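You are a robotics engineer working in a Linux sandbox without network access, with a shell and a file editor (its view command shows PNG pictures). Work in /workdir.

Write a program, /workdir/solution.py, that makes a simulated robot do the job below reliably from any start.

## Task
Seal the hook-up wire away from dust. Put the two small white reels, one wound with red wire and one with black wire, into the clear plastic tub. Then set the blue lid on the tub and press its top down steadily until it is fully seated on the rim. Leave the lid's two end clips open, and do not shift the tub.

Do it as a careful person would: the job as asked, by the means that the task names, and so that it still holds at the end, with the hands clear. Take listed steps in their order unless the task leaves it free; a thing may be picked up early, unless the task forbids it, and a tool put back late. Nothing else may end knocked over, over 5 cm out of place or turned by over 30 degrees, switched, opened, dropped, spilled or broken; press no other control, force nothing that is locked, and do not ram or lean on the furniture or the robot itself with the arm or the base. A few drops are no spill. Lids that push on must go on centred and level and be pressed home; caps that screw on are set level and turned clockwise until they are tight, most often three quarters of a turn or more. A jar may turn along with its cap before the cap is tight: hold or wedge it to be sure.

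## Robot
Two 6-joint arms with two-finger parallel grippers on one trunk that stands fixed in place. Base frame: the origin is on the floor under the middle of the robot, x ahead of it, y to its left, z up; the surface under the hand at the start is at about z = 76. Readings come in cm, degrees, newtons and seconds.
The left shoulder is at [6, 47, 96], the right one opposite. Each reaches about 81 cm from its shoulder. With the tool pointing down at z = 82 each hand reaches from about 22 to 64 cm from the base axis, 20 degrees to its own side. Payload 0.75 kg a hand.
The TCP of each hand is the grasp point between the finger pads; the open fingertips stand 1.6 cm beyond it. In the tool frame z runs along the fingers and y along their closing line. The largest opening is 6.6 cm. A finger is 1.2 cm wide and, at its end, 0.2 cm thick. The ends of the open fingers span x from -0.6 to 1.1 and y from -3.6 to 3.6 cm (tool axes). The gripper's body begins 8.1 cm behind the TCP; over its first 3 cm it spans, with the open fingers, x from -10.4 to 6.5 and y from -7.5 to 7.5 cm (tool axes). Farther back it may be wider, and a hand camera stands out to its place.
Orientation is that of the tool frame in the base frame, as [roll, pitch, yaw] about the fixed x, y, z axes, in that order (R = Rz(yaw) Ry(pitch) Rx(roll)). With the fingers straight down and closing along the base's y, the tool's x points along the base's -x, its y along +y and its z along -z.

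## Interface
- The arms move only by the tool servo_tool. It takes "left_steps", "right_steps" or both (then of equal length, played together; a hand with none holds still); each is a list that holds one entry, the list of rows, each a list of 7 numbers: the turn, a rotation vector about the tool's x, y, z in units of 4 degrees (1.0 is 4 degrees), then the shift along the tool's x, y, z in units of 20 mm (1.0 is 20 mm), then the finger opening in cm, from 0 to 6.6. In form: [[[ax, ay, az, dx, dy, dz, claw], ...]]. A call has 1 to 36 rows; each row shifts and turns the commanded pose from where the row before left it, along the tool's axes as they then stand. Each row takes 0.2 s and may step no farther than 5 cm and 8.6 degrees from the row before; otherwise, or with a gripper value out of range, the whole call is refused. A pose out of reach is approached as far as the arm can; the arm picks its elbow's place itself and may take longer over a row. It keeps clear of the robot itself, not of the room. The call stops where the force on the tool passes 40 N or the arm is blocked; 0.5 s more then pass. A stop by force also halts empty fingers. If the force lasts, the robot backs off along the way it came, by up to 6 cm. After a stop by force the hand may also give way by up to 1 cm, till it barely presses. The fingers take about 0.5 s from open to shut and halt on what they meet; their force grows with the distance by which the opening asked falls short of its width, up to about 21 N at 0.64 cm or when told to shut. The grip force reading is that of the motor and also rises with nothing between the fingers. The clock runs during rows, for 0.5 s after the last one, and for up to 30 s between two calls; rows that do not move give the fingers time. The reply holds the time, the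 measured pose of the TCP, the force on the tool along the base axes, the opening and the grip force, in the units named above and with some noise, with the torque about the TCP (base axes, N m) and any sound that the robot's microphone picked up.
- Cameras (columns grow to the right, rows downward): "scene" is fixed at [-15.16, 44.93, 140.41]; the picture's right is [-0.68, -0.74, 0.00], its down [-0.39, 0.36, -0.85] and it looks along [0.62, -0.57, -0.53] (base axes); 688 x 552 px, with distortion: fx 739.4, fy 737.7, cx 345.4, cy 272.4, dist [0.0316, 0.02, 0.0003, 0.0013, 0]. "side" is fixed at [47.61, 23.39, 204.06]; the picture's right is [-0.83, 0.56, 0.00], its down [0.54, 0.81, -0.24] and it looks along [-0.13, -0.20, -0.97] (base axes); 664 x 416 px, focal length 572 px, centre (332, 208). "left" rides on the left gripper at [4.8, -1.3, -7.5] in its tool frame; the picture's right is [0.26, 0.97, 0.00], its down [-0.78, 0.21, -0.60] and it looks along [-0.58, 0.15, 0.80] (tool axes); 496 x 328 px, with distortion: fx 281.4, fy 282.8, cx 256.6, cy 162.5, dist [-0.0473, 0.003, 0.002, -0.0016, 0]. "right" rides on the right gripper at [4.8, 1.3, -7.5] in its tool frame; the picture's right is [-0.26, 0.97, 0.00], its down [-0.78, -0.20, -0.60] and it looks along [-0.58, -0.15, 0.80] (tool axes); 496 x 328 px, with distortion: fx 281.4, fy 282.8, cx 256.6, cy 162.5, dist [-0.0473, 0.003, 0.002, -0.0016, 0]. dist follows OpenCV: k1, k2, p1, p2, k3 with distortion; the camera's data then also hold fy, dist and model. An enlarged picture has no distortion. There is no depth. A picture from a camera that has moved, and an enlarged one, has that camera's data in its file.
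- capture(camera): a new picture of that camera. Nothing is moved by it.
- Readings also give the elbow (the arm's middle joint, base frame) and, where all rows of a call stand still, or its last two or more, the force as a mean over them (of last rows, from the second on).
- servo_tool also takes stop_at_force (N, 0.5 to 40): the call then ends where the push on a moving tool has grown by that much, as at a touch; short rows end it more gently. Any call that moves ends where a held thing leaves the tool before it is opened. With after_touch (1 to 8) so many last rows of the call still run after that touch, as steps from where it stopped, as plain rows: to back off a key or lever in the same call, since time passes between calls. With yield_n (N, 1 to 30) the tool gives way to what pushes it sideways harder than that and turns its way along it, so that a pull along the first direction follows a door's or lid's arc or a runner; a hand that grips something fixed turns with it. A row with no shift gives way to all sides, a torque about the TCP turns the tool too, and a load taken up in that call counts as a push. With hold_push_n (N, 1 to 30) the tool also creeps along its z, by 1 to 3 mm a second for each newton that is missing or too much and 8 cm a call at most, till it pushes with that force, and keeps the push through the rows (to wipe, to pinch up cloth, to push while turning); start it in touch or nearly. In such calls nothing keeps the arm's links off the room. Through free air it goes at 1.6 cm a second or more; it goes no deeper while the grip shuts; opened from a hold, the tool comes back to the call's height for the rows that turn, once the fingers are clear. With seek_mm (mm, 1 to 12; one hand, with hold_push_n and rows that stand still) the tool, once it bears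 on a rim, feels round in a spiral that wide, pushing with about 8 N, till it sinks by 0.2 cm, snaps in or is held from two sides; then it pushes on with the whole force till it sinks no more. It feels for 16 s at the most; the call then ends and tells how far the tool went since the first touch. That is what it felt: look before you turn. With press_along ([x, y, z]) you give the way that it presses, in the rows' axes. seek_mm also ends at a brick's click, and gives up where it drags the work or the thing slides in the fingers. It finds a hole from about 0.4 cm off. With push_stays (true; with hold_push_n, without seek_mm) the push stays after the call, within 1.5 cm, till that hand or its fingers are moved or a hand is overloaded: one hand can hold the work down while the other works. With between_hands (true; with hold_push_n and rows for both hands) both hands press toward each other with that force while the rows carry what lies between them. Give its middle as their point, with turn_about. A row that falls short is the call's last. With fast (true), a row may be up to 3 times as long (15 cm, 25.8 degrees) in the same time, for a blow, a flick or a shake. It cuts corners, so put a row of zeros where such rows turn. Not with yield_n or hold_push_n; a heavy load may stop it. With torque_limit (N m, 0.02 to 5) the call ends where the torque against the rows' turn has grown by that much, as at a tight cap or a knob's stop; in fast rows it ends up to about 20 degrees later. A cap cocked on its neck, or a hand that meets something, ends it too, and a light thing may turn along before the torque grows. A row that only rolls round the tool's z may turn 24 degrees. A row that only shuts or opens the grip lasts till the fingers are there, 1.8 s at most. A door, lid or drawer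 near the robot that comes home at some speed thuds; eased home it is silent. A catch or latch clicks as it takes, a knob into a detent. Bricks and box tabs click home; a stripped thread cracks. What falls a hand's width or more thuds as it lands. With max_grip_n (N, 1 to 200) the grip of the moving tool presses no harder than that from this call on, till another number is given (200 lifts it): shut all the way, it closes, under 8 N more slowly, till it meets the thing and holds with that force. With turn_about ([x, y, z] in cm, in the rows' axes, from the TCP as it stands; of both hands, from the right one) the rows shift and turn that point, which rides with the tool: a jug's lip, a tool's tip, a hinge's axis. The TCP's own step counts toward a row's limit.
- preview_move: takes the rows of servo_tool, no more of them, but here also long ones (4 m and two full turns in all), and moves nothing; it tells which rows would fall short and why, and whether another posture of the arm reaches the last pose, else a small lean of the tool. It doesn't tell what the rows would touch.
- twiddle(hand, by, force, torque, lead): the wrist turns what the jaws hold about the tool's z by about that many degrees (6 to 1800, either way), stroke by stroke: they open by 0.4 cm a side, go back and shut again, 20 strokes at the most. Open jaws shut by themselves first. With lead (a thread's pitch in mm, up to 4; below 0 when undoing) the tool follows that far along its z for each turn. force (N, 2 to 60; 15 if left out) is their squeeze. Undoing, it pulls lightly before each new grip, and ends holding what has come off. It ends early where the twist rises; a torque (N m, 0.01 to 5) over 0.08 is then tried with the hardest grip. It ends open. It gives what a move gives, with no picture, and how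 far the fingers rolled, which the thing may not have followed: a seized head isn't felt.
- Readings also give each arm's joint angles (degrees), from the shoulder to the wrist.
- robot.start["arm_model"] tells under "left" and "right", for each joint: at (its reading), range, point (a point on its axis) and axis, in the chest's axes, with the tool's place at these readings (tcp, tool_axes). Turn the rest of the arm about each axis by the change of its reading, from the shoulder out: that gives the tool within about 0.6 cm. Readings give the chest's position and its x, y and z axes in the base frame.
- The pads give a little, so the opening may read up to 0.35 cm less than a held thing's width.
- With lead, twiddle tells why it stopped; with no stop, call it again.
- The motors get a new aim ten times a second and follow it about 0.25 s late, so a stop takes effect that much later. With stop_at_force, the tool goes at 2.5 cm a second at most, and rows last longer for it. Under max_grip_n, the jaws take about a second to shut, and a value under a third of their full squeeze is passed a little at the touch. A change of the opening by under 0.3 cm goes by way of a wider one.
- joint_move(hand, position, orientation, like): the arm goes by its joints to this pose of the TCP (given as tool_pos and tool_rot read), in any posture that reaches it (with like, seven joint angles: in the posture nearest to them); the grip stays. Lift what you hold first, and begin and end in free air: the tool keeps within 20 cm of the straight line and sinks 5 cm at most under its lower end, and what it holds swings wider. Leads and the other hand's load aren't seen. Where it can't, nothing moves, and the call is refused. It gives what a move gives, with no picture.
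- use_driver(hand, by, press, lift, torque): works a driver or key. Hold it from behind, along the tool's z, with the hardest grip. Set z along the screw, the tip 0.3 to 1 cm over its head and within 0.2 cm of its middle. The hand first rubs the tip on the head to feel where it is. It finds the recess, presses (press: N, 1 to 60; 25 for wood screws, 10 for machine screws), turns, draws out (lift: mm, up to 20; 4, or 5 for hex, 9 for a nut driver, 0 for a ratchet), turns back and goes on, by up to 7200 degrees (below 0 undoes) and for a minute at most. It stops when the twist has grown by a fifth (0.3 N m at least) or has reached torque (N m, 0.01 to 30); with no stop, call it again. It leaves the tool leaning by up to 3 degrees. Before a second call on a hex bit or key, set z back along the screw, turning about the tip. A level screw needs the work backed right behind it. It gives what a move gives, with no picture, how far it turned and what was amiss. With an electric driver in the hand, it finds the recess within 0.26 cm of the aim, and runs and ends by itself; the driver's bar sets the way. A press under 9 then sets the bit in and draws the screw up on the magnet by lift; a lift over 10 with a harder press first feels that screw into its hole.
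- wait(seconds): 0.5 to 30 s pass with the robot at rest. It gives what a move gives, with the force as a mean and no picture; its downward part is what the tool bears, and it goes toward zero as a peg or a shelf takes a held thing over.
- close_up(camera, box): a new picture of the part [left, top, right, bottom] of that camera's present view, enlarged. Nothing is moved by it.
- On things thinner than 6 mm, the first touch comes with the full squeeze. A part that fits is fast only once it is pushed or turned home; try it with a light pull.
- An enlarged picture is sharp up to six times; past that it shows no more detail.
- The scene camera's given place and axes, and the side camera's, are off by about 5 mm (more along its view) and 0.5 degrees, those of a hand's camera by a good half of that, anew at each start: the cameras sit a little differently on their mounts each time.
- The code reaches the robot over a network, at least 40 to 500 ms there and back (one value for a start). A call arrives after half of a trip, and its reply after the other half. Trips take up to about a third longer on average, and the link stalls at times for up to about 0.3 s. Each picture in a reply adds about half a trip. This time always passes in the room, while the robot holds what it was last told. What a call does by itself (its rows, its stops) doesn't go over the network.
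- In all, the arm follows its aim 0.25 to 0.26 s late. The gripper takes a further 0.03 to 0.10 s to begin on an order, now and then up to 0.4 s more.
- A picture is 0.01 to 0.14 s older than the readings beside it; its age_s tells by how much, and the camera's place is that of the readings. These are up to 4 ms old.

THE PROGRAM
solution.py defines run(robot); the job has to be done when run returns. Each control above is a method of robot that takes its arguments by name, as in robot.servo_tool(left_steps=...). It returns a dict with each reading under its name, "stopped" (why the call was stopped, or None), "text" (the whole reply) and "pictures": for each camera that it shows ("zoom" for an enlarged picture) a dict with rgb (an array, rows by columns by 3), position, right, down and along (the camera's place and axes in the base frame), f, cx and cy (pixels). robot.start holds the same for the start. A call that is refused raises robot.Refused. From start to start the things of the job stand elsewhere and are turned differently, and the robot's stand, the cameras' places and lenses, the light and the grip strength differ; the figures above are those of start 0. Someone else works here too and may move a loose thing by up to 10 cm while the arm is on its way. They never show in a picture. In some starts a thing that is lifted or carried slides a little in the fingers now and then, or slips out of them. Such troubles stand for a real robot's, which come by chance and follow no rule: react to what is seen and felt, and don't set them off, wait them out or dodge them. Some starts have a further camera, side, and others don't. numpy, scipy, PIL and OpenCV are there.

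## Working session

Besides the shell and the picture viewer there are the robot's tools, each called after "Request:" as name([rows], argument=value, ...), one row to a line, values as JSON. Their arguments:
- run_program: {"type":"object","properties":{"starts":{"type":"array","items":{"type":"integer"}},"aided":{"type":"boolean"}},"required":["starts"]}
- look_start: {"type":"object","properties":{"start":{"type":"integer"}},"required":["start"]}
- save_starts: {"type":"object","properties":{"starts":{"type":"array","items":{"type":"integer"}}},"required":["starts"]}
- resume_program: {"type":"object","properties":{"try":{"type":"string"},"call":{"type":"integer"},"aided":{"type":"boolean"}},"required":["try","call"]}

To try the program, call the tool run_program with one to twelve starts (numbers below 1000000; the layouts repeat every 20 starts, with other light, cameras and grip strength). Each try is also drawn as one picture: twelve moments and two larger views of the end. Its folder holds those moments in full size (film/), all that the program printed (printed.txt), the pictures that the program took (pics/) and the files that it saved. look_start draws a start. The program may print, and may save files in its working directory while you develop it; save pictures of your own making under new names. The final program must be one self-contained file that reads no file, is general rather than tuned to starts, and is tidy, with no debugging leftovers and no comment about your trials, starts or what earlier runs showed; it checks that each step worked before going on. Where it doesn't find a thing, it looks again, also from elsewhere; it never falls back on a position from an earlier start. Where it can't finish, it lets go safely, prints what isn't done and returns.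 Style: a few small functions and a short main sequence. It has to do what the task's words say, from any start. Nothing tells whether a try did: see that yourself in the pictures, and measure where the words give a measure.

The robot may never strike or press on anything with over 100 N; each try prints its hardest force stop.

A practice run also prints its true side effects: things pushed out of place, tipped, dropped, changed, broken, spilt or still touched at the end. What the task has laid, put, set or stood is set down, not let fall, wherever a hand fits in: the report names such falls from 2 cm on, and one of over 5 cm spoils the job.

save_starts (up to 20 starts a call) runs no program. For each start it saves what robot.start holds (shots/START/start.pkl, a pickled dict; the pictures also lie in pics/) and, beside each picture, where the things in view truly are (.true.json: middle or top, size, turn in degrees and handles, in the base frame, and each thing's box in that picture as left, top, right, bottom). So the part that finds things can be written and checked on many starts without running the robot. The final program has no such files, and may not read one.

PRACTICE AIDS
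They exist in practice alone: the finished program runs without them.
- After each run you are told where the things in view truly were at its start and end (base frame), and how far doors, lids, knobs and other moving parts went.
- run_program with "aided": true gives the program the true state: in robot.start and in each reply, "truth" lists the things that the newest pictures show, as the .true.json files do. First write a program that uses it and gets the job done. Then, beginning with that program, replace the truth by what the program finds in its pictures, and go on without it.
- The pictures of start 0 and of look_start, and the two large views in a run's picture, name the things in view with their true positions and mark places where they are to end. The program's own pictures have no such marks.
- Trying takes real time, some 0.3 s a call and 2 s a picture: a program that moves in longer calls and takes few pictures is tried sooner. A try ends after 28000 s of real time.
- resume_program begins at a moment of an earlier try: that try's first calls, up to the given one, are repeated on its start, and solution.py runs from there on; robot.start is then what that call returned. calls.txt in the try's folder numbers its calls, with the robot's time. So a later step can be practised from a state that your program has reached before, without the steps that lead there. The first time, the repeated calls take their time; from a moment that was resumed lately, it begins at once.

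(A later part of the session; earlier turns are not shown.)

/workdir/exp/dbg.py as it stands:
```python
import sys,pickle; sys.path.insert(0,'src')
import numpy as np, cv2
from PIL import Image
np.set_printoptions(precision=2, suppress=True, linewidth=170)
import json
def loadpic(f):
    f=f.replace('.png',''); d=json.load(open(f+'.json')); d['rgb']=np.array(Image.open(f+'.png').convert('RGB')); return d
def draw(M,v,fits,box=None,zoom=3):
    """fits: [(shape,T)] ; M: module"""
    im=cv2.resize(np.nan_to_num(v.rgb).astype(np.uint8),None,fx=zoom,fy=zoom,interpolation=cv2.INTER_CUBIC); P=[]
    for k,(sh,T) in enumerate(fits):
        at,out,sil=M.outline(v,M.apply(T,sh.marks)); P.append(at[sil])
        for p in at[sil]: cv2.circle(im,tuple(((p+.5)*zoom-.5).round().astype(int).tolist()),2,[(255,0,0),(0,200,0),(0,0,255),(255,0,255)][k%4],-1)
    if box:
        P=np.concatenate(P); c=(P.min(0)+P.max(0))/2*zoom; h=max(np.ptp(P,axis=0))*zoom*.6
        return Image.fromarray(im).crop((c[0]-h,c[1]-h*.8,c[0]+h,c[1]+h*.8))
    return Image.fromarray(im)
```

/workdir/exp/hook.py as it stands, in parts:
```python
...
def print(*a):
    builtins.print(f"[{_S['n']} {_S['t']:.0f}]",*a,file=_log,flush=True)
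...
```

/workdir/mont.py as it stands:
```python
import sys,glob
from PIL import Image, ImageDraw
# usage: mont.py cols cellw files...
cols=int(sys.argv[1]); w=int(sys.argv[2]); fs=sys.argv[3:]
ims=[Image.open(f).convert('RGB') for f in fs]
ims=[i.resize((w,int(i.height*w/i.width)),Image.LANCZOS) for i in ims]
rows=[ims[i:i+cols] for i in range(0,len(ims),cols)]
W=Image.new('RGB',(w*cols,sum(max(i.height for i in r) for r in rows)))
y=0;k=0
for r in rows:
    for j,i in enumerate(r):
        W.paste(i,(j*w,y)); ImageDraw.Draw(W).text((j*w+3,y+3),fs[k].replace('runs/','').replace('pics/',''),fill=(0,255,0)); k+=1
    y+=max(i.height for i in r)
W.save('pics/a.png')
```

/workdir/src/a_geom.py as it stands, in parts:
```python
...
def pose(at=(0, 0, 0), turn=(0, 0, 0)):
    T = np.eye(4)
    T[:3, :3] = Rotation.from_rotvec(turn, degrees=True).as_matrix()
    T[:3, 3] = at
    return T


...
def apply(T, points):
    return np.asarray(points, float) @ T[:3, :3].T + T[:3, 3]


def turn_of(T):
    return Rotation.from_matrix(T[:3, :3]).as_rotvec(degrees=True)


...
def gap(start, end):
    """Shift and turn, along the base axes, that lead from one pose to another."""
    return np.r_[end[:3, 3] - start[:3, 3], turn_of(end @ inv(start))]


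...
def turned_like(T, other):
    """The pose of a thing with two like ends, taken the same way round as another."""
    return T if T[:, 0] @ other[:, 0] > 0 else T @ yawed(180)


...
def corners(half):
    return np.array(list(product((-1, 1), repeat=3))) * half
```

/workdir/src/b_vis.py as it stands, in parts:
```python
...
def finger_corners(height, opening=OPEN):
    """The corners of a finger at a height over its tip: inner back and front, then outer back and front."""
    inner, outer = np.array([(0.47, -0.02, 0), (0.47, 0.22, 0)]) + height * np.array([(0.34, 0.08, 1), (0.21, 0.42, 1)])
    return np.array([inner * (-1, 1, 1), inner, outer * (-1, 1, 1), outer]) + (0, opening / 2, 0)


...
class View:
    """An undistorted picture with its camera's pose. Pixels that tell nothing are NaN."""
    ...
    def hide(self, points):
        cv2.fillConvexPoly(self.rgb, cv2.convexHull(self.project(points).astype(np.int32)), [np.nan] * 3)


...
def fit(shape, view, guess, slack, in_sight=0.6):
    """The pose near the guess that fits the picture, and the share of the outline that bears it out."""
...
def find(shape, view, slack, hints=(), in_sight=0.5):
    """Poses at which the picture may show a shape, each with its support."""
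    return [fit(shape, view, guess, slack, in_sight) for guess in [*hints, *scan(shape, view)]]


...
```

Request:
run_program(starts=[200,201,202,203,204,205,206,207,208,209])

```text
start 200: the program ran to its end; ended at 292 s after 149 calls; force stops 0; side effects: none; picture: runs/025_start200/film.png
truly, at the start (base frame, cm): red wire reel middle [45.7, -16.0, 77.2], turned -177.0 degrees; spares tub middle [46.2, 3.7, 79.0], turned -75.0 degrees; black wire reel middle [47.9, 18.9, 77.2], turned -9.0 degrees; right lid clip middle [32.0, -4.5, 76.7], turned to 99.9 degrees (shut 0.0, open 100.0); left lid clip middle [32.0, 14.5, 76.7], turned to 99.9 degrees (shut 0.0, open 100.0); tub lid middle [32.0, 5.0, 76.3], turned -90.0 degrees; sponge middle [57.5, 2.5, 76.9]; transmitter bind button middle [62.4, 15.7, 80.2], slid to -0.0 (shut 0.0, open 0.2); fourth propeller nut middle [55.5, 42.8, 86.9], turned -90.0 degrees; red arming switch middle [63.6, 27.9, 81.4], turned to -22.0 degrees (shut -22.0, open 22.0); fourth motor middle [55.5, 42.8, 83.4], turned to 0.0 degrees (shut 0.0, open 360.0); steel parts dish middle [62.5, -34.0, 78.1], turned -90.0 degrees; yaw stick middle [68.1, 15.9, 82.3], turned to 0.0 degrees (shut -26.0, open 26.0); transmitter power switch middle [68.3, 21.0, 81.4], turned to -22.0 degrees (shut -22.0, open 22.0); throttle stick middle [68.1, 26.0, 81.9], turned to -26.0 degrees (shut -26.0, open 26.0)
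truly, at the end (base frame, cm): red wire reel middle [47.5, -0.9, 77.4], turned -162.0 degrees; spares tub middle [46.4, 3.3, 79.0], turned -75.0 degrees; black wire reel middle [45.4, 5.2, 77.4], turned 87.0 degrees; fourth propeller nut middle [55.5, 42.8, 86.9], turned -90.0 degrees; fourth motor middle [55.5, 42.8, 83.4], turned to 0.0 degrees (shut 0.0, open 360.0); left lid clip middle [43.9, 12.5, 82.3], turned to 100.0 degrees (shut 0.0, open 100.0); red arming switch middle [63.6, 27.9, 81.4], turned to -22.0 degrees (shut -22.0, open 22.0); right lid clip middle [48.9, -5.9, 82.3], turned to 100.0 degrees (shut 0.0, open 100.0); tub lid middle [46.4, 3.3, 82.0], turned -75.0 degrees; steel parts dish middle [62.5, -34.0, 78.1], turned -90.0 degrees
truly, parts that move: right lid clip turns from 0 (shut) to 100 (open) degrees: 99.9 at the start, 99.9 to 100 on the way, 100 at the end; left lid clip turns from 0 (shut) to 100 (open) degrees: 99.9 at the start, 98.1 to 100 on the way, 100 at the end; transmitter bind button slides from 0 (shut) to 2 (open) mm: -0 at the start, -0 to -0 on the way, -0 at the end; red arming switch turns from -22 (shut) to 22 (open) degrees: -22 at the start, -22 to -22 on the way, -22 at the end; fourth motor turns from 0 (shut) to 360 (open) degrees: 0 at the start, 0 to 0 on the way, 0 at the end; yaw stick turns from -26 (shut) to 26 (open) degrees: 0 at the start, 0 to 0 on the way, 0 at the end; transmitter power switch turns from -22 (shut) to 22 (open) degrees: -22 at the start, -22 to -22 on the way, -22 at the end; throttle stick turns from -26 (shut) to 26 (open) degrees: -26 at the start, -26 to -26 on the way, -26 at the end

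start 201: the program ran to its end; ended at 257 s after 143 calls; force stops 0; side effects: none; picture: runs/025_start201/film.png
truly, at the start (base frame, cm): red wire reel middle [42.2, -11.8, 77.2], turned 175.0 degrees; spares tub middle [45.0, 0.0, 79.0], turned -90.0 degrees; black wire reel middle [33.8, 16.4, 77.2], turned 165.0 degrees; left lid clip middle [32.0, 9.5, 76.7], turned to 99.9 degrees (shut 0.0, open 100.0); right lid clip middle [32.0, -9.5, 76.7], turned to 99.9 degrees (shut 0.0, open 100.0); tub lid middle [32.0, 0.0, 76.3], turned -90.0 degrees; fourth propeller nut middle [55.5, 37.8, 86.9], turned -90.0 degrees; transmitter bind button middle [62.4, 10.7, 80.2], slid to -0.0 (shut 0.0, open 0.2); sponge middle [57.5, -2.5, 76.9]; fourth motor middle [55.5, 37.8, 83.4], turned to 0.0 degrees (shut 0.0, open 360.0); red arming switch middle [63.6, 22.9, 81.4], turned to -22.0 degrees (shut -22.0, open 22.0); yaw stick middle [68.1, 10.9, 82.3], turned to 0.0 degrees (shut -26.0, open 26.0); transmitter power switch middle [68.3, 16.0, 81.4], turned to -22.0 degrees (shut -22.0, open 22.0); throttle stick middle [68.1, 21.0, 81.9], turned to -26.0 degrees (shut -26.0, open 26.0); radio transmitter middle [71.9, 15.5, 78.3], turned -98.0 degrees
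truly, at the end (base frame, cm): red wire reel middle [46.5, 5.9, 77.4], turned 90.0 degrees; spares tub middle [45.1, 0.3, 79.0], turned -89.0 degrees; black wire reel middle [45.7, 0.6, 77.4], turned 76.0 degrees; fourth propeller nut middle [55.5, 37.8, 86.9], turned -90.0 degrees; fourth motor middle [55.5, 37.8, 83.4], turned to 0.0 degrees (shut 0.0, open 360.0); left lid clip middle [44.9, 9.9, 82.3], turned to 100.0 degrees (shut 0.0, open 100.0); right lid clip middle [45.1, -9.1, 82.3], turned to 100.0 degrees (shut 0.0, open 100.0); tub lid middle [45.0, 0.4, 81.9], turned -90.0 degrees; steel parts dish middle [62.5, -39.0, 78.1], turned -90.0 degrees; red arming switch middle [63.6, 22.9, 81.4], turned to -22.0 degrees (shut -22.0, open 22.0)
truly, parts that move: left lid clip turns from 0 (shut) to 100 (open) degrees: 99.9 at the start, 99.9 to 100 on the way, 100 at the end; right lid clip turns from 0 (shut) to 100 (open) degrees: 99.9 at the start, 98.1 to 100 on the way, 100 at the end; transmitter bind button slides from 0 (shut) to 2 (open) mm: -0 at the start, -0 to -0 on the way, -0 at the end; fourth motor turns from 0 (shut) to 360 (open) degrees: 0 at the start, 0 to 0 on the way, 0 at the end; red arming switch turns from -22 (shut) to 22 (open) degrees: -22 at the start, -22 to -22 on the way, -22 at the end; yaw stick turns from -26 (shut) to 26 (open) degrees: 0 at the start, 0 to 0 on the way, 0 at the end; transmitter power switch turns from -22 (shut) to 22 (open) degrees: -22 at the start, -22 to -22 on the way, -22 at the end; throttle stick turns from -26 (shut) to 26 (open) degrees: -26 at the start, -26 to -26 on the way, -26 at the end
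stow_reels: stopped in row 8 (left hand): the held thing left the tool; the commanded pose is now the measured one

start 202: the program ran to its end; ended at 284 s after 171 calls; force stops 0; side effects: none; picture: runs/025_start202/film.png
truly, at the start (base frame, cm): red wire reel middle [45.7, -17.8, 77.2], turned -17.0 degrees; spares tub middle [46.5, 7.6, 79.0], turned -179.0 degrees; black wire reel middle [30.3, 19.8, 77.2], turned 77.0 degrees; left lid clip middle [32.0, 9.5, 76.7], turned to 99.9 degrees (shut 0.0, open 100.0); right lid clip middle [32.0, -9.5, 76.7], turned to 99.9 degrees (shut 0.0, open 100.0); tub lid middle [32.0, 0.0, 76.3], turned -90.0 degrees; fourth motor middle [55.5, 37.8, 83.4], turned to 0.0 degrees (shut 0.0, open 360.0); red arming switch middle [63.6, 22.9, 81.4], turned to -22.0 degrees (shut -22.0, open 22.0); transmitter bind button middle [62.4, 10.7, 80.2], slid to -0.0 (shut 0.0, open 0.2); throttle stick middle [68.1, 21.0, 81.9], turned to -26.0 degrees (shut -26.0, open 26.0); sponge middle [57.5, -2.5, 76.9]; transmitter power switch middle [68.3, 16.0, 81.4], turned to -22.0 degrees (shut -22.0, open 22.0); yaw stick middle [68.1, 10.9, 82.3], turned to 0.0 degrees (shut -26.0, open 26.0); radio transmitter middle [71.9, 15.5, 78.3], turned -98.0 degrees; jumper pins middle [63.6, 39.9, 76.1], turned -40.0 degrees
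truly, at the end (base frame, cm): red wire reel middle [45.7, 6.8, 77.4], turned -134.0 degrees; spares tub middle [46.5, 7.8, 79.0], turned -178.0 degrees; black wire reel middle [51.9, 7.8, 77.4], turned 36.0 degrees; fourth propeller nut middle [55.5, 37.8, 86.9], turned -90.0 degrees; fourth motor middle [55.5, 37.8, 83.4], turned to 0.0 degrees (shut 0.0, open 360.0); left lid clip middle [37.1, 7.3, 82.3], turned to 100.0 degrees (shut 0.0, open 100.0); tub lid middle [46.6, 7.7, 81.9], turned 2.0 degrees; steel parts dish middle [62.5, -39.0, 78.1], turned -90.0 degrees; red arming switch middle [63.6, 22.9, 81.4], turned to -22.0 degrees (shut -22.0, open 22.0); radio module middle [61.9, 54.5, 84.4], turned -40.0 degrees; right lid clip middle [56.1, 8.0, 82.3], turned to 100.0 degrees (shut 0.0, open 100.0)
truly, parts that move: left lid clip turns from 0 (shut) to 100 (open) degrees: 99.9 at the start, 98.1 to 100 on the way, 100 at the end; right lid clip turns from 0 (shut) to 100 (open) degrees: 99.9 at the start, 99.9 to 100 on the way, 100 at the end; fourth motor turns from 0 (shut) to 360 (open) degrees: 0 at the start, 0 to 0 on the way, 0 at the end; red arming switch turns from -22 (shut) to 22 (open) degrees: -22 at the start, -22 to -22 on the way, -22 at the end; transmitter bind button slides from 0 (shut) to 2 (open) mm: -0 at the start, -0 to -0 on the way, -0 at the end; throttle stick turns from -26 (shut) to 26 (open) degrees: -26 at the start, -26 to -26 on the way, -26 at the end; transmitter power switch turns from -22 (shut) to 22 (open) degrees: -22 at the start, -22 to -22 on the way, -22 at the end; yaw stick turns from -26 (shut) to 26 (open) degrees: 0 at the start, 0 to 0 on the way, 0 at the end
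close_tub: stopped in row 11 (left hand): the held thing left the tool; the commanded pose is now the measured one

start 203: the program ran to its end; ended at 281 s after 169 calls; force stops 0; side effects: none; picture: runs/025_start203/film.png
truly, at the start (base frame, cm): red wire reel middle [35.2, -17.3, 77.2], turned 180.0 degrees; spares tub middle [46.1, 7.6, 79.0], turned 104.0 degrees; black wire reel middle [43.3, 20.2, 77.2], turned 82.0 degrees; left lid clip middle [32.0, 14.5, 76.7], turned to 99.9 degrees (shut 0.0, open 100.0); right lid clip middle [32.0, -4.5, 76.7], turned to 99.9 degrees (shut 0.0, open 100.0); tub lid middle [32.0, 5.0, 76.3], turned -90.0 degrees; transmitter bind button middle [62.4, 15.7, 80.2], slid to -0.0 (shut 0.0, open 0.2); red arming switch middle [63.6, 27.9, 81.4], turned to -22.0 degrees (shut -22.0, open 22.0); sponge middle [57.5, 2.5, 76.9]; yaw stick middle [68.1, 15.9, 82.3], turned to 0.0 degrees (shut -26.0, open 26.0); transmitter power switch middle [68.3, 21.0, 81.4], turned to -22.0 degrees (shut -22.0, open 22.0); throttle stick middle [68.1, 26.0, 81.9], turned to -26.0 degrees (shut -26.0, open 26.0); radio transmitter middle [71.9, 20.5, 78.3], turned -98.0 degrees; steel parts dish middle [62.5, -34.0, 78.1], turned -90.0 degrees
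truly, at the end (base frame, cm): red wire reel middle [47.1, 3.1, 77.4], turned -162.0 degrees; spares tub middle [46.2, 7.6, 79.0], turned 105.0 degrees; black wire reel middle [45.1, 9.5, 77.4], turned 170.0 degrees; left lid clip middle [43.8, 16.8, 82.3], turned to 100.0 degrees (shut 0.0, open 100.0); tub lid middle [46.2, 7.6, 82.0], turned -75.0 degrees; red arming switch middle [63.6, 27.9, 81.4], turned to -22.0 degrees (shut -22.0, open 22.0); steel parts dish middle [62.5, -34.0, 78.1], turned -90.0 degrees; right lid clip middle [48.6, -1.6, 82.3], turned to 100.0 degrees (shut 0.0, open 100.0)
truly, parts that move: left lid clip turns from 0 (shut) to 100 (open) degrees: 99.9 at the start, 98 to 100 on the way, 100 at the end; right lid clip turns from 0 (shut) to 100 (open) degrees: 99.9 at the start, 99.9 to 100 on the way, 100 at the end; transmitter bind button slides from 0 (shut) to 2 (open) mm: -0 at the start, -0 to -0 on the way, -0 at the end; red arming switch turns from -22 (shut) to 22 (open) degrees: -22 at the start, -22 to -22 on the way, -22 at the end; yaw stick turns from -26 (shut) to 26 (open) degrees: 0 at the start, 0 to 0 on the way, 0 at the end; transmitter power switch turns from -22 (shut) to 22 (open) degrees: -22 at the start, -22 to -22 on the way, -22 at the end; throttle stick turns from -26 (shut) to 26 (open) degrees: -26 at the start, -26 to -26 on the way, -26 at the end; fourth motor turns from 0 (shut) to 360 (open) degrees: 0 at the start, 0 to 0 on the way, 0 at the end
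close_tub: stopped in row 13 (left hand): the held thing left the tool; the commanded pose is now the measured one

start 204: the program ran to its end; ended at 238 s after 119 calls; force stops 0; side effects: none; picture: runs/025_start204/film.png
truly, at the start (base frame, cm): red wire reel middle [42.9, -17.4, 77.2], turned 91.0 degrees; spares tub middle [47.3, -3.2, 79.0], turned -83.0 degrees; black wire reel middle [37.5, 10.2, 77.2], turned 66.0 degrees; left lid clip middle [32.0, 4.5, 76.7], turned to 99.9 degrees (shut 0.0, open 100.0); right lid clip middle [32.0, -14.5, 76.7], turned to 99.9 degrees (shut 0.0, open 100.0); tub lid middle [32.0, -5.0, 76.3], turned -90.0 degrees; fourth propeller nut middle [55.5, 32.8, 86.9], turned -90.0 degrees; sponge middle [57.5, -7.5, 76.9]; fourth motor middle [55.5, 32.8, 83.4], turned to 0.0 degrees (shut 0.0, open 360.0)
truly, at the end (base frame, cm): red wire reel middle [48.2, 2.2, 77.4], turned 31.0 degrees; spares tub middle [47.2, -3.1, 79.0], turned -83.0 degrees; black wire reel middle [48.4, -2.7, 77.4], turned 26.0 degrees; fourth propeller nut middle [55.5, 32.8, 86.9], turned -90.0 degrees; fourth motor middle [55.5, 32.8, 83.4], turned to 0.0 degrees (shut 0.0, open 360.0); right lid clip middle [48.4, -12.5, 82.3], turned to 100.0 degrees (shut 0.0, open 100.0); left lid clip middle [46.1, 6.3, 82.3], turned to 100.0 degrees (shut 0.0, open 100.0); radio module middle [61.9, 49.5, 84.4], turned -40.0 degrees; tub lid middle [47.2, -3.1, 82.0], turned -83.0 degrees; steel washer middle [60.5, -43.4, 77.5], turned -90.0 degrees; third motor middle [52.8, 64.5, 83.4], turned to 0.0 degrees (shut 0.0, open 360.0); steel washer middle [61.7, -46.4, 77.5], turned -90.0 degrees
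truly, parts that move: left lid clip turns from 0 (shut) to 100 (open) degrees: 99.9 at the start, 99.9 to 100 on the way, 100 at the end; right lid clip turns from 0 (shut) to 100 (open) degrees: 99.9 at the start, 98 to 100 on the way, 100 at the end; fourth motor turns from 0 (shut) to 360 (open) degrees: 0 at the start, 0 to 0 on the way, 0 at the end; third motor turns from 0 (shut) to 360 (open) degrees: 0 at the start, 0 to 0 on the way, 0 at the end; transmitter bind button slides from 0 (shut) to 2 (open) mm: -0 at the start, -0 to -0 on the way, -0 at the end; yaw stick turns from -26 (shut) to 26 (open) degrees: 0 at the start, 0 to 0 on the way, 0 at the end; transmitter power switch turns from -22 (shut) to 22 (open) degrees: -22 at the start, -22 to -22 on the way, -22 at the end; red arming switch turns from -22 (shut) to 22 (open) degrees: -22 at the start, -22 to -22 on the way, -22 at the end

start 205: the program ran to its end; ended at 246 s after 119 calls; force stops 0; side effects: none; picture: runs/025_start205/film.png
truly, at the start (base frame, cm): red wire reel middle [35.5, -8.2, 77.2], turned 123.0 degrees; spares tub middle [46.3, 3.8, 79.0], turned -89.0 degrees; black wire reel middle [37.8, 18.3, 77.2], turned -17.0 degrees; right lid clip middle [32.0, -4.5, 76.7], turned to 99.9 degrees (shut 0.0, open 100.0); fourth motor middle [55.5, 42.8, 83.4], turned to 0.0 degrees (shut 0.0, open 360.0); tub lid middle [32.0, 5.0, 76.3], turned -90.0 degrees; red arming switch middle [63.6, 27.9, 81.4], turned to -22.0 degrees (shut -22.0, open 22.0); left lid clip middle [32.0, 14.5, 76.7], turned to 99.9 degrees (shut 0.0, open 100.0); transmitter bind button middle [62.4, 15.7, 80.2], slid to -0.0 (shut 0.0, open 0.2); throttle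 stick middle [68.1, 26.0, 81.9], turned to -26.0 degrees (shut -26.0, open 26.0); transmitter power switch middle [68.3, 20.9, 81.4], turned to -22.0 degrees (shut -22.0, open 22.0); yaw stick middle [68.1, 15.9, 82.3], turned to 0.0 degrees (shut -26.0, open 26.0); radio transmitter middle [71.9, 20.4, 78.3], turned -98.0 degrees; sponge middle [57.5, 2.5, 76.9]; jumper pins middle [63.7, 44.9, 76.1], turned -40.0 degrees; radio module middle [61.9, 59.5, 84.4], turned -40.0 degrees
truly, at the end (base frame, cm): red wire reel middle [46.6, 3.5, 77.4], turned 178.0 degrees; spares tub middle [46.3, 3.7, 79.0], turned -89.0 degrees; black wire reel middle [48.3, -1.2, 77.4], turned 29.0 degrees; fourth motor middle [55.5, 42.8, 83.4], turned to 0.0 degrees (shut 0.0, open 360.0); left lid clip middle [46.2, 13.2, 82.3], turned to 100.0 degrees (shut 0.0, open 100.0); right lid clip middle [46.5, -5.8, 82.3], turned to 100.0 degrees (shut 0.0, open 100.0); red arming switch middle [63.6, 27.9, 81.4], turned to -22.0 degrees (shut -22.0, open 22.0); tub lid middle [46.3, 3.7, 82.0], turned -89.0 degrees; steel parts dish middle [62.5, -34.0, 78.1], turned -90.0 degrees
truly, parts that move: right lid clip turns from 0 (shut) to 100 (open) degrees: 99.9 at the start, 99.9 to 100 on the way, 100 at the end; fourth motor turns from 0 (shut) to 360 (open) degrees: 0 at the start, 0 to 0 on the way, 0 at the end; red arming switch turns from -22 (shut) to 22 (open) degrees: -22 at the start, -22 to -22 on the way, -22 at the end; left lid clip turns from 0 (shut) to 100 (open) degrees: 99.9 at the start, 98.1 to 100 on the way, 100 at the end; transmitter bind button slides from 0 (shut) to 2 (open) mm: -0 at the start, -0 to -0 on the way, -0 at the end; throttle stick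 turns from -26 (shut) to 26 (open) degrees: -26 at the start, -26 to -26 on the way, -26 at the end; transmitter power switch turns from -22 (shut) to 22 (open) degrees: -22 at the start, -22 to -22 on the way, -22 at the end; yaw stick turns from -26 (shut) to 26 (open) degrees: 0 at the start, 0 to 0 on the way, 0 at the end

start 206: the program ran to its end; ended at 304 s after 170 calls; force stops 0; side effects: none; picture: runs/025_start206/film.png
truly, at the start (base frame, cm): red wire reel middle [45.5, -14.7, 77.2], turned 141.0 degrees; spares tub middle [45.0, 5.0, 79.0], turned -90.0 degrees; black wire reel middle [36.0, 20.4, 77.2], turned 89.0 degrees; right lid clip middle [32.0, -4.5, 76.7], turned to 99.9 degrees (shut 0.0, open 100.0); tub lid middle [32.0, 5.0, 76.3], turned -90.0 degrees; left lid clip middle [32.0, 14.5, 76.7], turned to 99.9 degrees (shut 0.0, open 100.0); sponge middle [57.5, 2.5, 76.9]; transmitter bind button middle [62.4, 15.7, 80.2], slid to -0.0 (shut 0.0, open 0.2)
truly, at the end (base frame, cm): red wire reel middle [45.3, -0.5, 77.4], turned 160.0 degrees; spares tub middle [45.1, 4.8, 79.0], turned -90.0 degrees; black wire reel middle [46.4, 6.1, 77.4], turned 157.0 degrees; fourth propeller nut middle [55.5, 42.8, 86.9], turned -90.0 degrees; fourth motor middle [55.5, 42.8, 83.4], turned to 0.0 degrees (shut 0.0, open 360.0); left lid clip middle [45.1, 14.3, 82.3], turned to 100.0 degrees (shut 0.0, open 100.0); tub lid middle [45.1, 4.8, 82.0], turned -90.0 degrees; right lid clip middle [45.1, -4.7, 82.3], turned to 100.0 degrees (shut 0.0, open 100.0); red arming switch middle [63.6, 27.9, 81.4], turned to -22.0 degrees (shut -22.0, open 22.0); steel parts dish middle [62.5, -34.0, 78.1],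 turned -90.0 degrees; radio module middle [61.9, 59.5, 84.4], turned -40.0 degrees
truly, parts that move: right lid clip turns from 0 (shut) to 100 (open) degrees: 99.9 at the start, 99.9 to 100 on the way, 100 at the end; left lid clip turns from 0 (shut) to 100 (open) degrees: 99.9 at the start, 98 to 100 on the way, 100 at the end; transmitter bind button slides from 0 (shut) to 2 (open) mm: -0 at the start, -0 to -0 on the way, -0 at the end; red arming switch turns from -22 (shut) to 22 (open) degrees: -22 at the start, -22 to -22 on the way, -22 at the end; yaw stick turns from -26 (shut) to 26 (open) degrees: 0 at the start, 0 to 0 on the way, 0 at the end; fourth motor turns from 0 (shut) to 360 (open) degrees: 0 at the start, 0 to 0 on the way, 0 at the end; throttle stick turns from -26 (shut) to 26 (open) degrees: -26 at the start, -26 to -26 on the way, -26 at the end
stow_reels: stopped in row 13 (left hand): the held thing left the tool; the commanded pose is now the measured one

start 207: the program ran to its end; ended at 258 s after 148 calls; force stops 0; side effects: none; picture: runs/025_start207/film.png
truly, at the start (base frame, cm): red wire reel middle [46.0, -14.4, 77.2], turned -90.0 degrees; spares tub middle [47.8, 3.6, 79.0], turned 87.0 degrees; black wire reel middle [42.1, 17.0, 77.2], turned -91.0 degrees; left lid clip middle [32.0, 14.5, 76.7], turned to 99.9 degrees (shut 0.0, open 100.0); right lid clip middle [32.0, -4.5, 76.7], turned to 99.9 degrees (shut 0.0, open 100.0); tub lid middle [32.0, 5.0, 76.3], turned -90.0 degrees; fourth propeller nut middle [55.5, 42.8, 86.9], turned -90.0 degrees; transmitter bind button middle [62.4, 15.7, 80.2], slid to -0.0 (shut 0.0, open 0.2); fourth motor middle [55.5, 42.8,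 83.4], turned to 0.0 degrees (shut 0.0, open 360.0); red arming switch middle [63.6, 27.9, 81.4], turned to -22.0 degrees (shut -22.0, open 22.0); sponge middle [57.5, 2.5, 76.9]
truly, at the end (base frame, cm): red wire reel middle [49.3, 3.7, 77.4], turned -105.0 degrees; spares tub middle [47.8, 3.5, 79.0], turned 87.0 degrees; black wire reel middle [48.8, -1.8, 77.4], turned -38.0 degrees; fourth propeller nut middle [55.5, 42.8, 86.9], turned -90.0 degrees; fourth motor middle [55.5, 42.8, 83.4], turned to 0.0 degrees (shut 0.0, open 360.0); left lid clip middle [48.2, 12.9, 82.3], turned to 100.0 degrees (shut 0.0, open 100.0); right lid clip middle [47.3, -6.0, 82.3], turned to 100.0 degrees (shut 0.0, open 100.0); tub lid middle [47.8, 3.4, 81.9], turned -93.0 degrees; steel parts dish middle [62.5, -34.0, 78.1], turned -90.0 degrees
truly, parts that move: left lid clip turns from 0 (shut) to 100 (open) degrees: 99.9 at the start, 98 to 100 on the way, 100 at the end; right lid clip turns from 0 (shut) to 100 (open) degrees: 99.9 at the start, 99.9 to 100 on the way, 100 at the end; transmitter bind button slides from 0 (shut) to 2 (open) mm: -0 at the start, -0 to -0 on the way, -0 at the end; fourth motor turns from 0 (shut) to 360 (open) degrees: 0 at the start, 0 to 0 on the way, 0 at the end; red arming switch turns from -22 (shut) to 22 (open) degrees: -22 at the start, -22 to -22 on the way, -22 at the end; yaw stick turns from -26 (shut) to 26 (open) degrees: 0 at the start, 0 to 0 on the way, 0 at the end; transmitter power switch turns from -22 (shut) to 22 (open) degrees: -22 at the start, -22 to -22 on the way, -22 at the end; throttle stick turns from -26 (shut) to 26 (open) degrees: -26 at the start, -26 to -26 on the way, -26 at the end

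start 208: the program ran to its end; ended at 348 s after 194 calls; force stops 0; side effects: none; picture: runs/025_start208/film.png
truly, at the start (base frame, cm): red wire reel middle [68.3, 44.4, 77.2], turned -48.0 degrees; spares tub middle [61.3, 59.5, 79.0], turned 134.0 degrees; black wire reel middle [45.3, 76.2, 77.2], turned 83.0 degrees; tub lid middle [47.4, 54.4, 76.3], turned -45.0 degrees; left lid clip middle [40.7, 61.2, 76.7], turned to 99.9 degrees (shut 0.0, open 100.0); right lid clip middle [54.1, 47.7, 76.7], turned to 99.9 degrees (shut 0.0, open 100.0)
truly, at the end (base frame, cm): red wire reel middle [56.5, 65.6, 77.4], turned -17.0 degrees; spares tub middle [58.3, 63.9, 79.0], turned 135.0 degrees; black wire reel middle [60.8, 61.8, 77.4], turned 85.0 degrees
truly, parts that move: left lid clip turns from 0 (shut) to 100 (open) degrees: 99.9 at the start, 98 to 100 on the way, 100 at the end; right lid clip turns from 0 (shut) to 100 (open) degrees: 99.9 at the start, 99.9 to 100 on the way, 100 at the end; transmitter bind button slides from 0 (shut) to 2 (open) mm: -0 at the start, -0 to -0 on the way, -0 at the end; yaw stick turns from -26 (shut) to 26 (open) degrees: 0 at the start, 0 to 0 on the way, 0 at the end; red arming switch turns from -22 (shut) to 22 (open) degrees: -22 at the start, -22 to -22 on the way, -22 at the end; throttle stick turns from -26 (shut) to 26 (open) degrees: -26 at the start, -26 to -26 on the way, -26 at the end; fourth motor turns from 0 (shut) to 360 (open) degrees: 0 at the start, 0 to 0 on the way, 0 at the end; flux remover spray trigger turns from 0 (shut) to 20 (open) degrees: -0 at the start, -0 to -0 on the way, -0 at the end
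stow_reels: the tub is not where it was
stow_reels: the tub is not where it was

start 209: the program ran to its end; ended at 270 s after 123 calls; force stops 0; side effects: none; picture: runs/025_start209/film.png
truly, at the start (base frame, cm): red wire reel middle [38.8, -12.6, 77.2], turned -132.0 degrees; spares tub middle [45.8, 5.7, 79.0], turned -92.0 degrees; black wire reel middle [39.9, 19.7, 77.2], turned 47.0 degrees; left lid clip middle [32.0, 14.5, 76.7], turned to 99.9 degrees (shut 0.0, open 100.0); tub lid middle [32.0, 5.0, 76.3], turned -90.0 degrees; right lid clip middle [32.0, -4.5, 76.7], turned to 99.9 degrees (shut 0.0, open 100.0); transmitter bind button middle [62.4, 15.7, 80.2], slid to -0.0 (shut 0.0, open 0.2); sponge middle [57.5, 2.5, 76.9]; fourth propeller nut middle [55.5, 42.8, 86.9], turned -90.0 degrees; red arming switch middle [63.6, 27.9, 81.4], turned to -22.0 degrees (shut -22.0, open 22.0); fourth motor middle [55.5, 42.8, 83.4], turned to 0.0 degrees (shut 0.0, open 360.0); yaw stick middle [68.1, 15.9, 82.3], turned to 0.0 degrees (shut -26.0, open 26.0); transmitter power switch middle [68.3, 20.9, 81.4], turned to -22.0 degrees (shut -22.0, open 22.0); throttle stick middle [68.1, 26.0, 81.9], turned to -26.0 degrees (shut -26.0, open 26.0); radio transmitter middle [71.9, 20.4, 78.3], turned -98.0 degrees
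truly, at the end (base frame, cm): red wire reel middle [44.8, 0.1, 77.4], turned -91.0 degrees; spares tub middle [45.9, 5.4, 79.0], turned -92.0 degrees; black wire reel middle [46.8, 6.4, 77.4], turned 102.0 degrees; fourth propeller nut middle [55.5, 42.8, 86.9], turned -90.0 degrees; left lid clip middle [46.2, 14.8, 82.3], turned to 100.0 degrees (shut 0.0, open 100.0); fourth motor middle [55.5, 42.8, 83.4], turned to 0.0 degrees (shut 0.0, open 360.0); tub lid middle [45.9, 5.4, 81.9], turned -92.0 degrees; red arming switch middle [63.6, 27.9, 81.4], turned to -22.0 degrees (shut -22.0, open 22.0); right lid clip middle [45.5, -4.1, 82.3], turned to 100.0 degrees (shut 0.0, open 100.0); steel parts dish middle [62.5, -34.0, 78.1], turned -90.0 degrees
truly, parts that move: left lid clip turns from 0 (shut) to 100 (open) degrees: 99.9 at the start, 98 to 100 on the way, 100 at the end; right lid clip turns from 0 (shut) to 100 (open) degrees: 99.9 at the start, 99.9 to 100 on the way, 100 at the end; transmitter bind button slides from 0 (shut) to 2 (open) mm: -0 at the start, -0 to -0 on the way, -0 at the end; red arming switch turns from -22 (shut) to 22 (open) degrees: -22 at the start, -22 to -22 on the way, -22 at the end; fourth motor turns from 0 (shut) to 360 (open) degrees: 0 at the start, 0 to 0 on the way, 0 at the end; yaw stick turns from -26 (shut) to 26 (open) degrees: 0 at the start, 0 to 0 on the way, 0 at the end; transmitter power switch turns from -22 (shut) to 22 (open) degrees: -22 at the start, -22 to -22 on the way, -22 at the end; throttle stick turns from -26 (shut) to 26 (open) degrees: -26 at the start, -26 to -26 on the way, -26 at the end
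```

View /workdir/runs/025_start208/film.png

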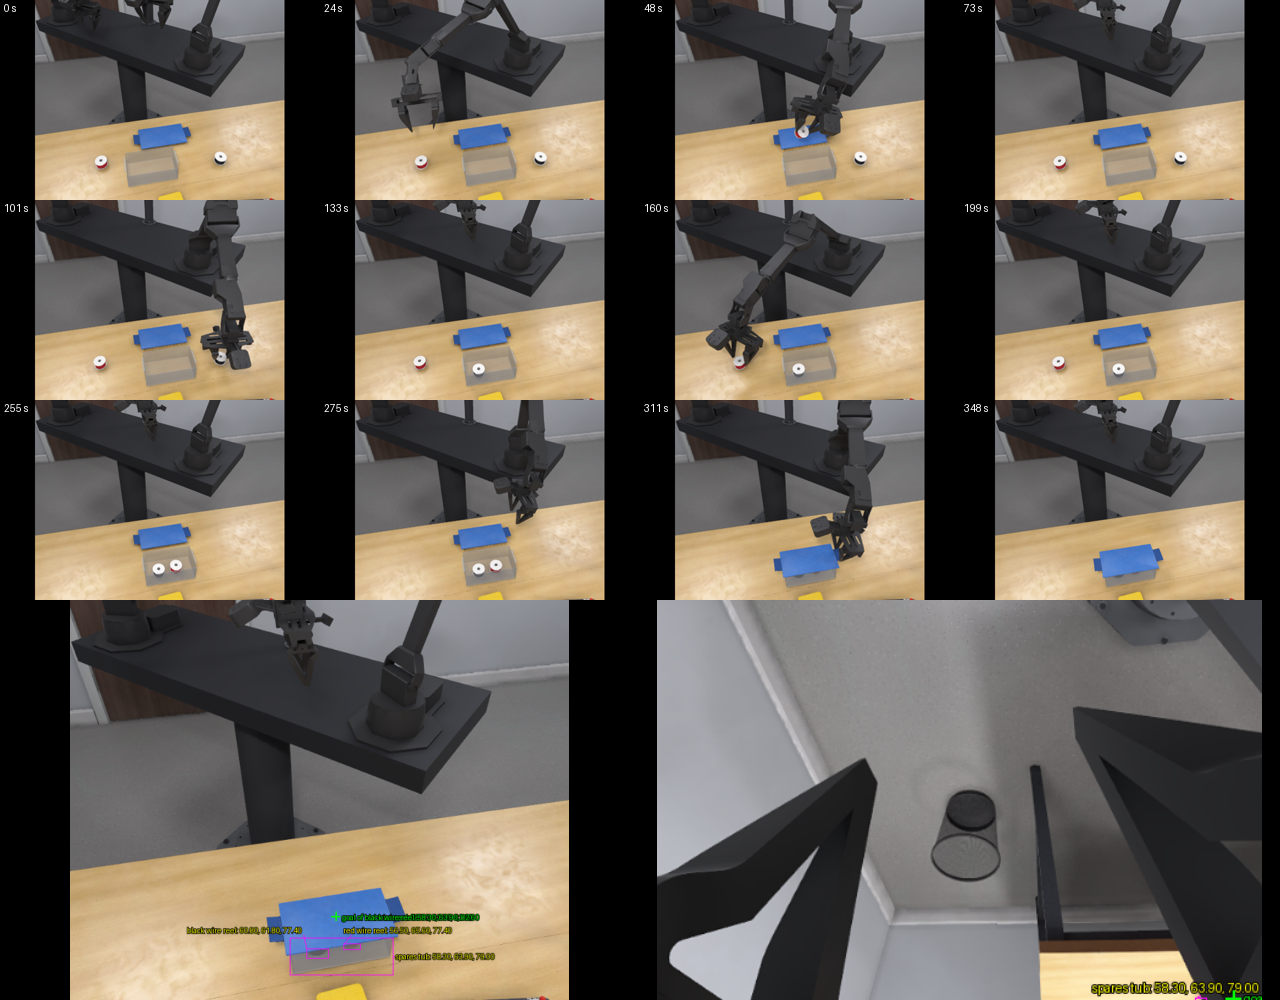

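```bash
cd /workdir && ls runs/025_start208 runs/025_start208/pics runs/025_start208/film | tr '\n' ' '; echo; head -c 1500 runs/025_start208/calls.txt
```

```text
runs/025_start208: calls.txt film film.png pics printed.txt solution.py  runs/025_start208/film: 00_0s.png 01_24s.png 02_48s.png 03_73s.png 04_101s.png 05_133s.png 06_160s.png 07_199s.png 08_255s.png 09_275s.png 10_311s.png 11_348s.png  runs/025_start208/pics: 000_left.json 000_left.png 000_right.json 000_right.png 000_scene.json 000_scene.png 000_side.json 000_side.png 004_scene.json 004_scene.png 005_scene.json 005_scene.png 006_scene.json 006_scene.png 009_left.json 009_left.png 013_left.json 013_left.png 015_left.json 015_left.png 020_left.json 020_left.png 029_left.json 029_left.png 033_left.json 033_left.png 037_scene.json 037_scene.png 050_scene.json 050_scene.png 051_scene.json 051_scene.png 052_scene.json 052_scene.png 055_left.json 055_left.png 059_left.json 059_left.png 060_left.json 060_left.png 065_left.json 065_left.png 072_left.json 072_left.png 075_left.json 075_left.png 088_left.json 088_left.png 091_scene.json 091_scene.png 092_scene.json 092_scene.png 093_scene.json 093_scene.png 097_left.json 097_left.png 100_left.json 100_left.png 104_left.json 104_left.png 108_left.json 108_left.png 115_left.json 115_left.png 119_left.json 119_left.png 121_scene.json 121_scene.png 133_scene.json 133_scene.png 134_scene.json 134_scene.png 135_scene.json 135_scene.png 137_left.json 137_left.png 141_left.json 141_left.png 143_left.json 143_left.png 147_left.json 147_left.png 154_left.json 154_left.png 156_left.json 156_left.png 168_left.json 168_left.png 170_scene.json 170_scene.png 171_scene.json 171_scene.png 172_scene.json 172_scene.png 173_scene.json 173_scene.png 174_scene.json 174_scene.png 175_scene.json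 175_scene.png 178_left.json 178_left.png 181_left.json 181_left.png 185_left.json 185_left.png 193_left.json 193_left.png 198_left.json 198_left.png 200_left.json 200_left.png 210_left.json 210_left.png 225_left.json 225_left.png 
1 3.1 s servo_tool
2 7.1 s servo_tool
3 7.2 s capture
4 8.2 s capture
5 11.1 s capture
6 18.2 s servo_tool
7 18.4 s capture
8 24.1 s servo_tool
9 25.3 s servo_tool
10 25.4 s capture
11 27.4 s servo_tool
12 27.5 s capture
13 28.8 s servo_tool
14 30.4 s servo_tool
15 32.3 s servo_tool
16 32.4 s capture
17 34.0 s servo_tool
18 35.2 s servo_tool
19 36.2 s servo_tool
20 37.7 s servo_tool
21 41.0 s servo_tool
22 42.2 s servo_tool
23 42.4 s capture
24 46.3 s servo_tool
25 47.5 s servo_tool
26 47.7 s capture
27 52.0 s servo_tool
28 53.2 s servo_tool
29 53.3 s capture
30 56.1 s servo_tool
31 58.6 s servo_tool
32 60.4 s servo_tool
33 61.8 s servo_tool
34 63.0 s servo_tool
35 64.1 s servo_tool
36 67.5 s servo_tool
37 71.5 s servo_tool
38 72.5 s servo_tool
39 72.7 s capture
40 73.5 s capture
41 76.2 s capture
42 83.5 s servo_tool
43 83.6 s capture
44 88.9 s servo_tool
45 90.3 s servo_tool
46 90.4 s capture
47 90.8 s capture
48 92.1 s servo_tool
49 93.3 s servo_tool
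50 95.1 s servo_tool
51 95.3 s capture
52 96.7 s servo_tool
53 97.9 s servo_tool
54 99.1 s servo_tool
55 100.7 s servo_tool
56 103.9 s servo_tool
57 104.0 s capture
58 107.3 s servo_tool
59 107.4 s capture
60 110.0 s servo_tool
61 111.8 s servo_tool
62 113.6 s servo_tool
63 115.1 s servo_tool
64 116.3 s servo_tool
65 117.3 s servo_tool
66 120.5 s servo_tool
67 121.5 s servo_tool
68 125.0 s servo_tool
69 126.2 s servo_tool
70 126.3 s capture
71 131.7 s servo_tool
72 131.8 s capture
73 132.8 s capture
74 135.8 s capture
75 142.1
```

```bash
cd /workdir && P=runs/025_start208/pics; python3 mont.py 3 496 $P/009_left.png $P/033_left.png $P/075_left.png $P/119_left.png $P/156_left.png $P/225_left.png
```

```text
(no output)
```

View /workdir/pics/a.png

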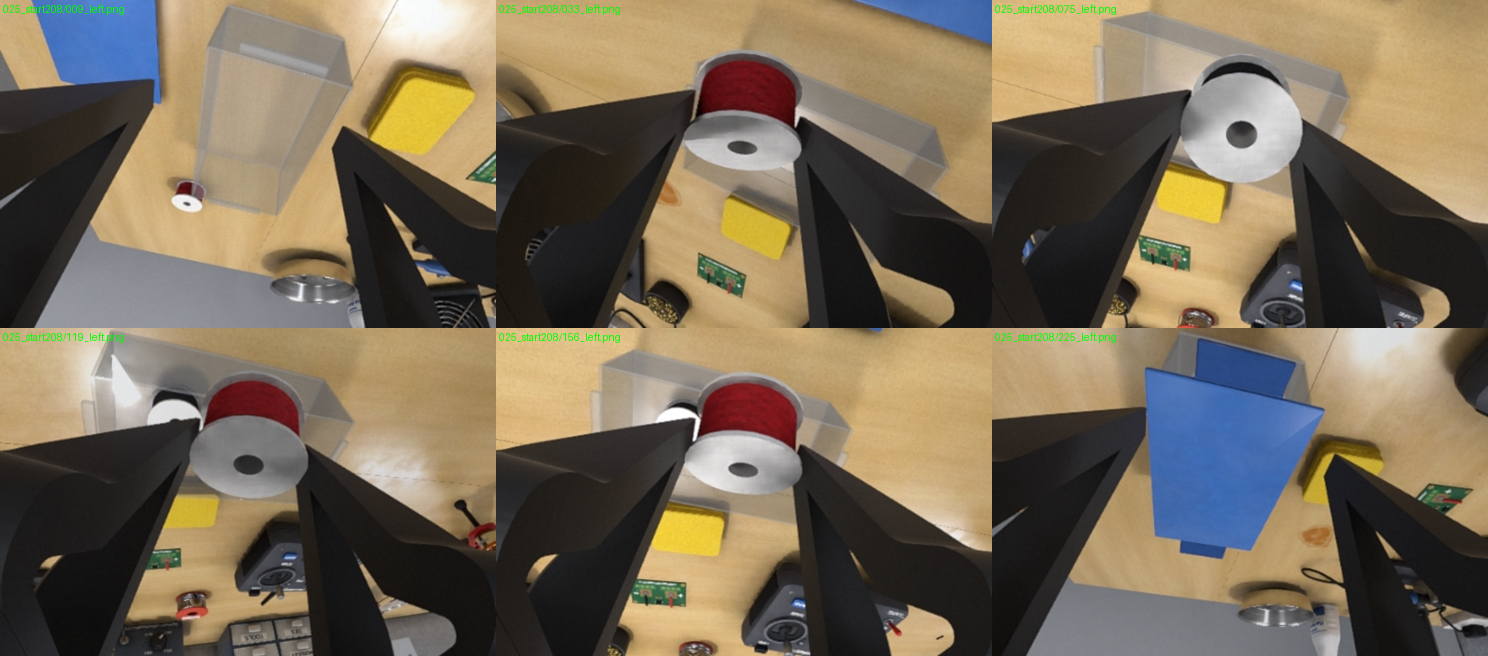

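```bash
cd /workdir && cat runs/025_start208/pics/119_left.json; echo; cat exp/vw.py; cat lg.sh
```

```text
{"position": [52.57, 52.13, 95.82], "right": [-0.8717, 0.4701, 0.1383], "down": [0.3882, 0.4902, 0.7804], "along": [0.2991, 0.734, -0.6098], "f": 281.4, "cx": 256.6, "cy": 162.5, "fy": 282.8, "dist": [-0.0473, 0.003, 0.002, -0.0016, 0], "model": "radial", "age_s": 0.104}
# usage: vw.py rundir call[:shape] ...   draws the recorded fits
from dbg import *
import d_task as M, glob, subprocess
def picfile(run,n):
    caps=[int(l.split()[0]) for l in open(run+'/calls.txt') if 'capture' in l or 'close_up' in l]
    return sorted(f for f in glob.glob(run+'/pics/*.png') if '/000_' not in f)[caps.index(n)]
def load(run,n,shape=None):
    V=[x for x in pickle.load(open(run+'/views.pkl','rb')) if x['n']==n and (shape is None or x['shape']==shape)]
    v=M.View(loadpic(picfile(run,n)))
    if V:
        v.pose=V[0]['pose']; v.raw=v.rgb.copy(); m=np.unpackbits(V[0]['mask'])[:v.rgb[...,0].size].reshape(v.rgb.shape[:2]).astype(bool); v.rgb[m]=np.nan
    return v,V
SH={'tub':M.TUBS,'lid':M.LIDS,'reel':M.REELS}
if __name__=='__main__':
    fs=[]
    for a in sys.argv[1:]:
        if a.startswith('runs'): run=a; continue
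        n,_,sh=a.partition(':'); v,V=load(run,int(n),sh or None); fits=[]
        for x in V:
            C=v.pose@M.inv(x['pose'])
            fits.append((SH[x['shape']],C@max(x['rec'],key=lambda r:r[1])[0]))
            if len(x['hints']): fits.append((SH[x['shape']],C@x['hints'][0]))
        if V: v.rgb=np.where(np.isnan(v.rgb),v.raw*.7+(0,30,0),v.rgb)
        f=f'pics/{run[5:]}_{n}.png'; draw(M,v,fits,zoom=2).save(f); fs.append(f)
    subprocess.run(['python3','mont.py',str(min(3,len(fs))),'660',*fs])
for r in "$@"; do echo "== $r"; grep -E "${PAT:-_reels:|_tub:|_hands:|STEP (pa|st|se|pu)|HOME|WAY|LIFT|PRESS|done|true spares|!!|Error|File}" $r/log.txt | sed -E 's/ +/ /g; s/np.float64//g; s/([0-9]\.[0-9]{2})[0-9]+/\1/g; s/; the commanded pose is now the measured one//; s/\(the readings are from after the stop\)//' | cut -c1-150; done
```

```bash
cd /workdir && cat exp/dbg.py | head -40; cat > exp/r208.py <<'E'
from dbg import *
import d_task as M
P='runs/025_start208/pics/'
def hv(n,op):
    v=M.View(loadpic(P+n+'_left.png'))
    ax=np.array([[0.26,0.97,0],[-0.78,0.21,-0.60],[-0.58,0.15,0.80]]).T
    mount=M.inv(M.TIPS)@M.pose((4.8,-1.3,-7.5),M.turn_of(ax))
    H=v.pose@M.inv(mount)
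    finger=np.concatenate([M.finger_corners(h,op) for h in (0,6)])
    for s in (1,-1): v.hide(M.apply(H,finger*(1,s,1)))
    return v,H
tub=M.pose((58.3,63.9,79),(0,0,135))
for n in ('075','119','156'):
    v,H=hv(n,3.6)
    best=max((M.fit(M.REELS,v,H@M.pose(turn=(0,a,0)),M.LOOSE) for a in (0,10,20,30)),key=lambda r:r[1])
    v.hide(M.apply(best[0],M.corners(M.REEL)))
    for sl in (M.LEVEL,M.LOOSE):
        r=M.find(M.TUBS,v,sl,[tub],.25)
        print(n,sl,[(round(s,2),M.gap(tub,M.turned_like(T,tub)).round(1)) for T,s in sorted(r,key=lambda x:-x[1])[:2]])
v,H=hv('097',6.6)
r=M.find(M.TUBS,v,M.LOOSE,[tub],.25); print([(round(s,2),M.gap(tub,M.turned_like(T,tub)).round(1)) for T,s in sorted(r,key=lambda x:-x[1])[:2]])
v,H=hv('137',6.6)
r=M.find(M.TUBS,v,M.LOOSE,[tub],.25); print([(round(s,2),M.gap(tub,M.turned_like(T,tub)).round(1)) for T,s in sorted(r,key=lambda x:-x[1])[:2]])
E
python3 exp/r208.py
```

```text
import sys,pickle; sys.path.insert(0,'src')
import numpy as np, cv2
from PIL import Image
np.set_printoptions(precision=2, suppress=True, linewidth=170)
import json
def loadpic(f):
    f=f.replace('.png',''); d=json.load(open(f+'.json')); d['rgb']=np.array(Image.open(f+'.png').convert('RGB')); return d
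def draw(M,v,fits,box=None,zoom=3):
    """fits: [(shape,T)] ; M: module"""
    im=cv2.resize(np.nan_to_num(v.rgb).astype(np.uint8),None,fx=zoom,fy=zoom,interpolation=cv2.INTER_CUBIC); P=[]
    for k,(sh,T) in enumerate(fits):
        at,out,sil=M.outline(v,M.apply(T,sh.marks)); P.append(at[sil])
        for p in at[sil]: cv2.circle(im,tuple(((p+.5)*zoom-.5).round().astype(int).tolist()),2,[(255,0,0),(0,200,0),(0,0,255),(255,0,255)][k%4],-1)
    if box:
        P=np.concatenate(P); c=(P.min(0)+P.max(0))/2*zoom; h=max(np.ptp(P,axis=0))*zoom*.6
        return Image.fromarray(im).crop((c[0]-h,c[1]-h*.8,c[0]+h,c[1]+h*.8))
    return Image.fromarray(im)
075 (3, 3, 1, 0.3, 0.3, 0.3) [(np.float64(0.84), array([ 0.6,  1. ,  0.7,  0.1, -0.6,  0.3])), (np.float64(0.4), array([ 0.6,  0.4,  1.5,  0.2, -0.1,  4.4]))]
075 (3, 3, 2, 5, 5, 10) [(np.float64(1.0), array([ 0.5,  0.9,  0.7,  1.9, -2.7,  0.3])), (np.float64(1.0), array([ 0.5,  0.9,  0.7,  1.9, -2.7,  0.3]))]
119 (3, 3, 1, 0.3, 0.3, 0.3) [(np.float64(0.78), array([ 0.9,  0.1,  0.6,  0. , -0.1, -0.7])), (np.float64(0.42), array([ 1.1,  1.1, -0.1,  0. , -0.1,  4.9]))]
119 (3, 3, 2, 5, 5, 10) [(np.float64(0.96), array([ 0.9,  0.1,  0.5,  0.1, -4.1, -2.2])), (np.float64(0.52), array([ 0.8,  0.7,  0.2, -4.7, -5.5, -2.1]))]
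156 (3, 3, 1, 0.3, 0.3, 0.3) [(np.float64(0.84), array([ 0.8,  0.6,  0.7,  0.2, -0.4,  0.2])), (np.float64(0.5), array([ 6.7,  0.3, -0.3,  0.2, -0.1, 85.1]))]
156 (3, 3, 2, 5, 5, 10) [(np.float64(1.0), array([ 0.7,  0.6,  0.7,  1.8, -3.1, -0.4])), (np.float64(1.0), array([ 0.7,  0.6,  0.6,  1.7, -3. , -0.4]))]
[(np.float64(0.99), array([-0.1,  1. ,  0.2,  1.9, -1.7,  0.2])), (np.float64(0.99), array([-0.1,  1. ,  0.2,  1.8, -1.5,  0.2]))]
[(np.float64(0.99), array([-0.2,  1. ,  0.3,  1.8, -1.6,  0.2])), (np.float64(0.99), array([-0.2,  1. ,  0.3,  1.7, -1.7,  0.2]))]
```

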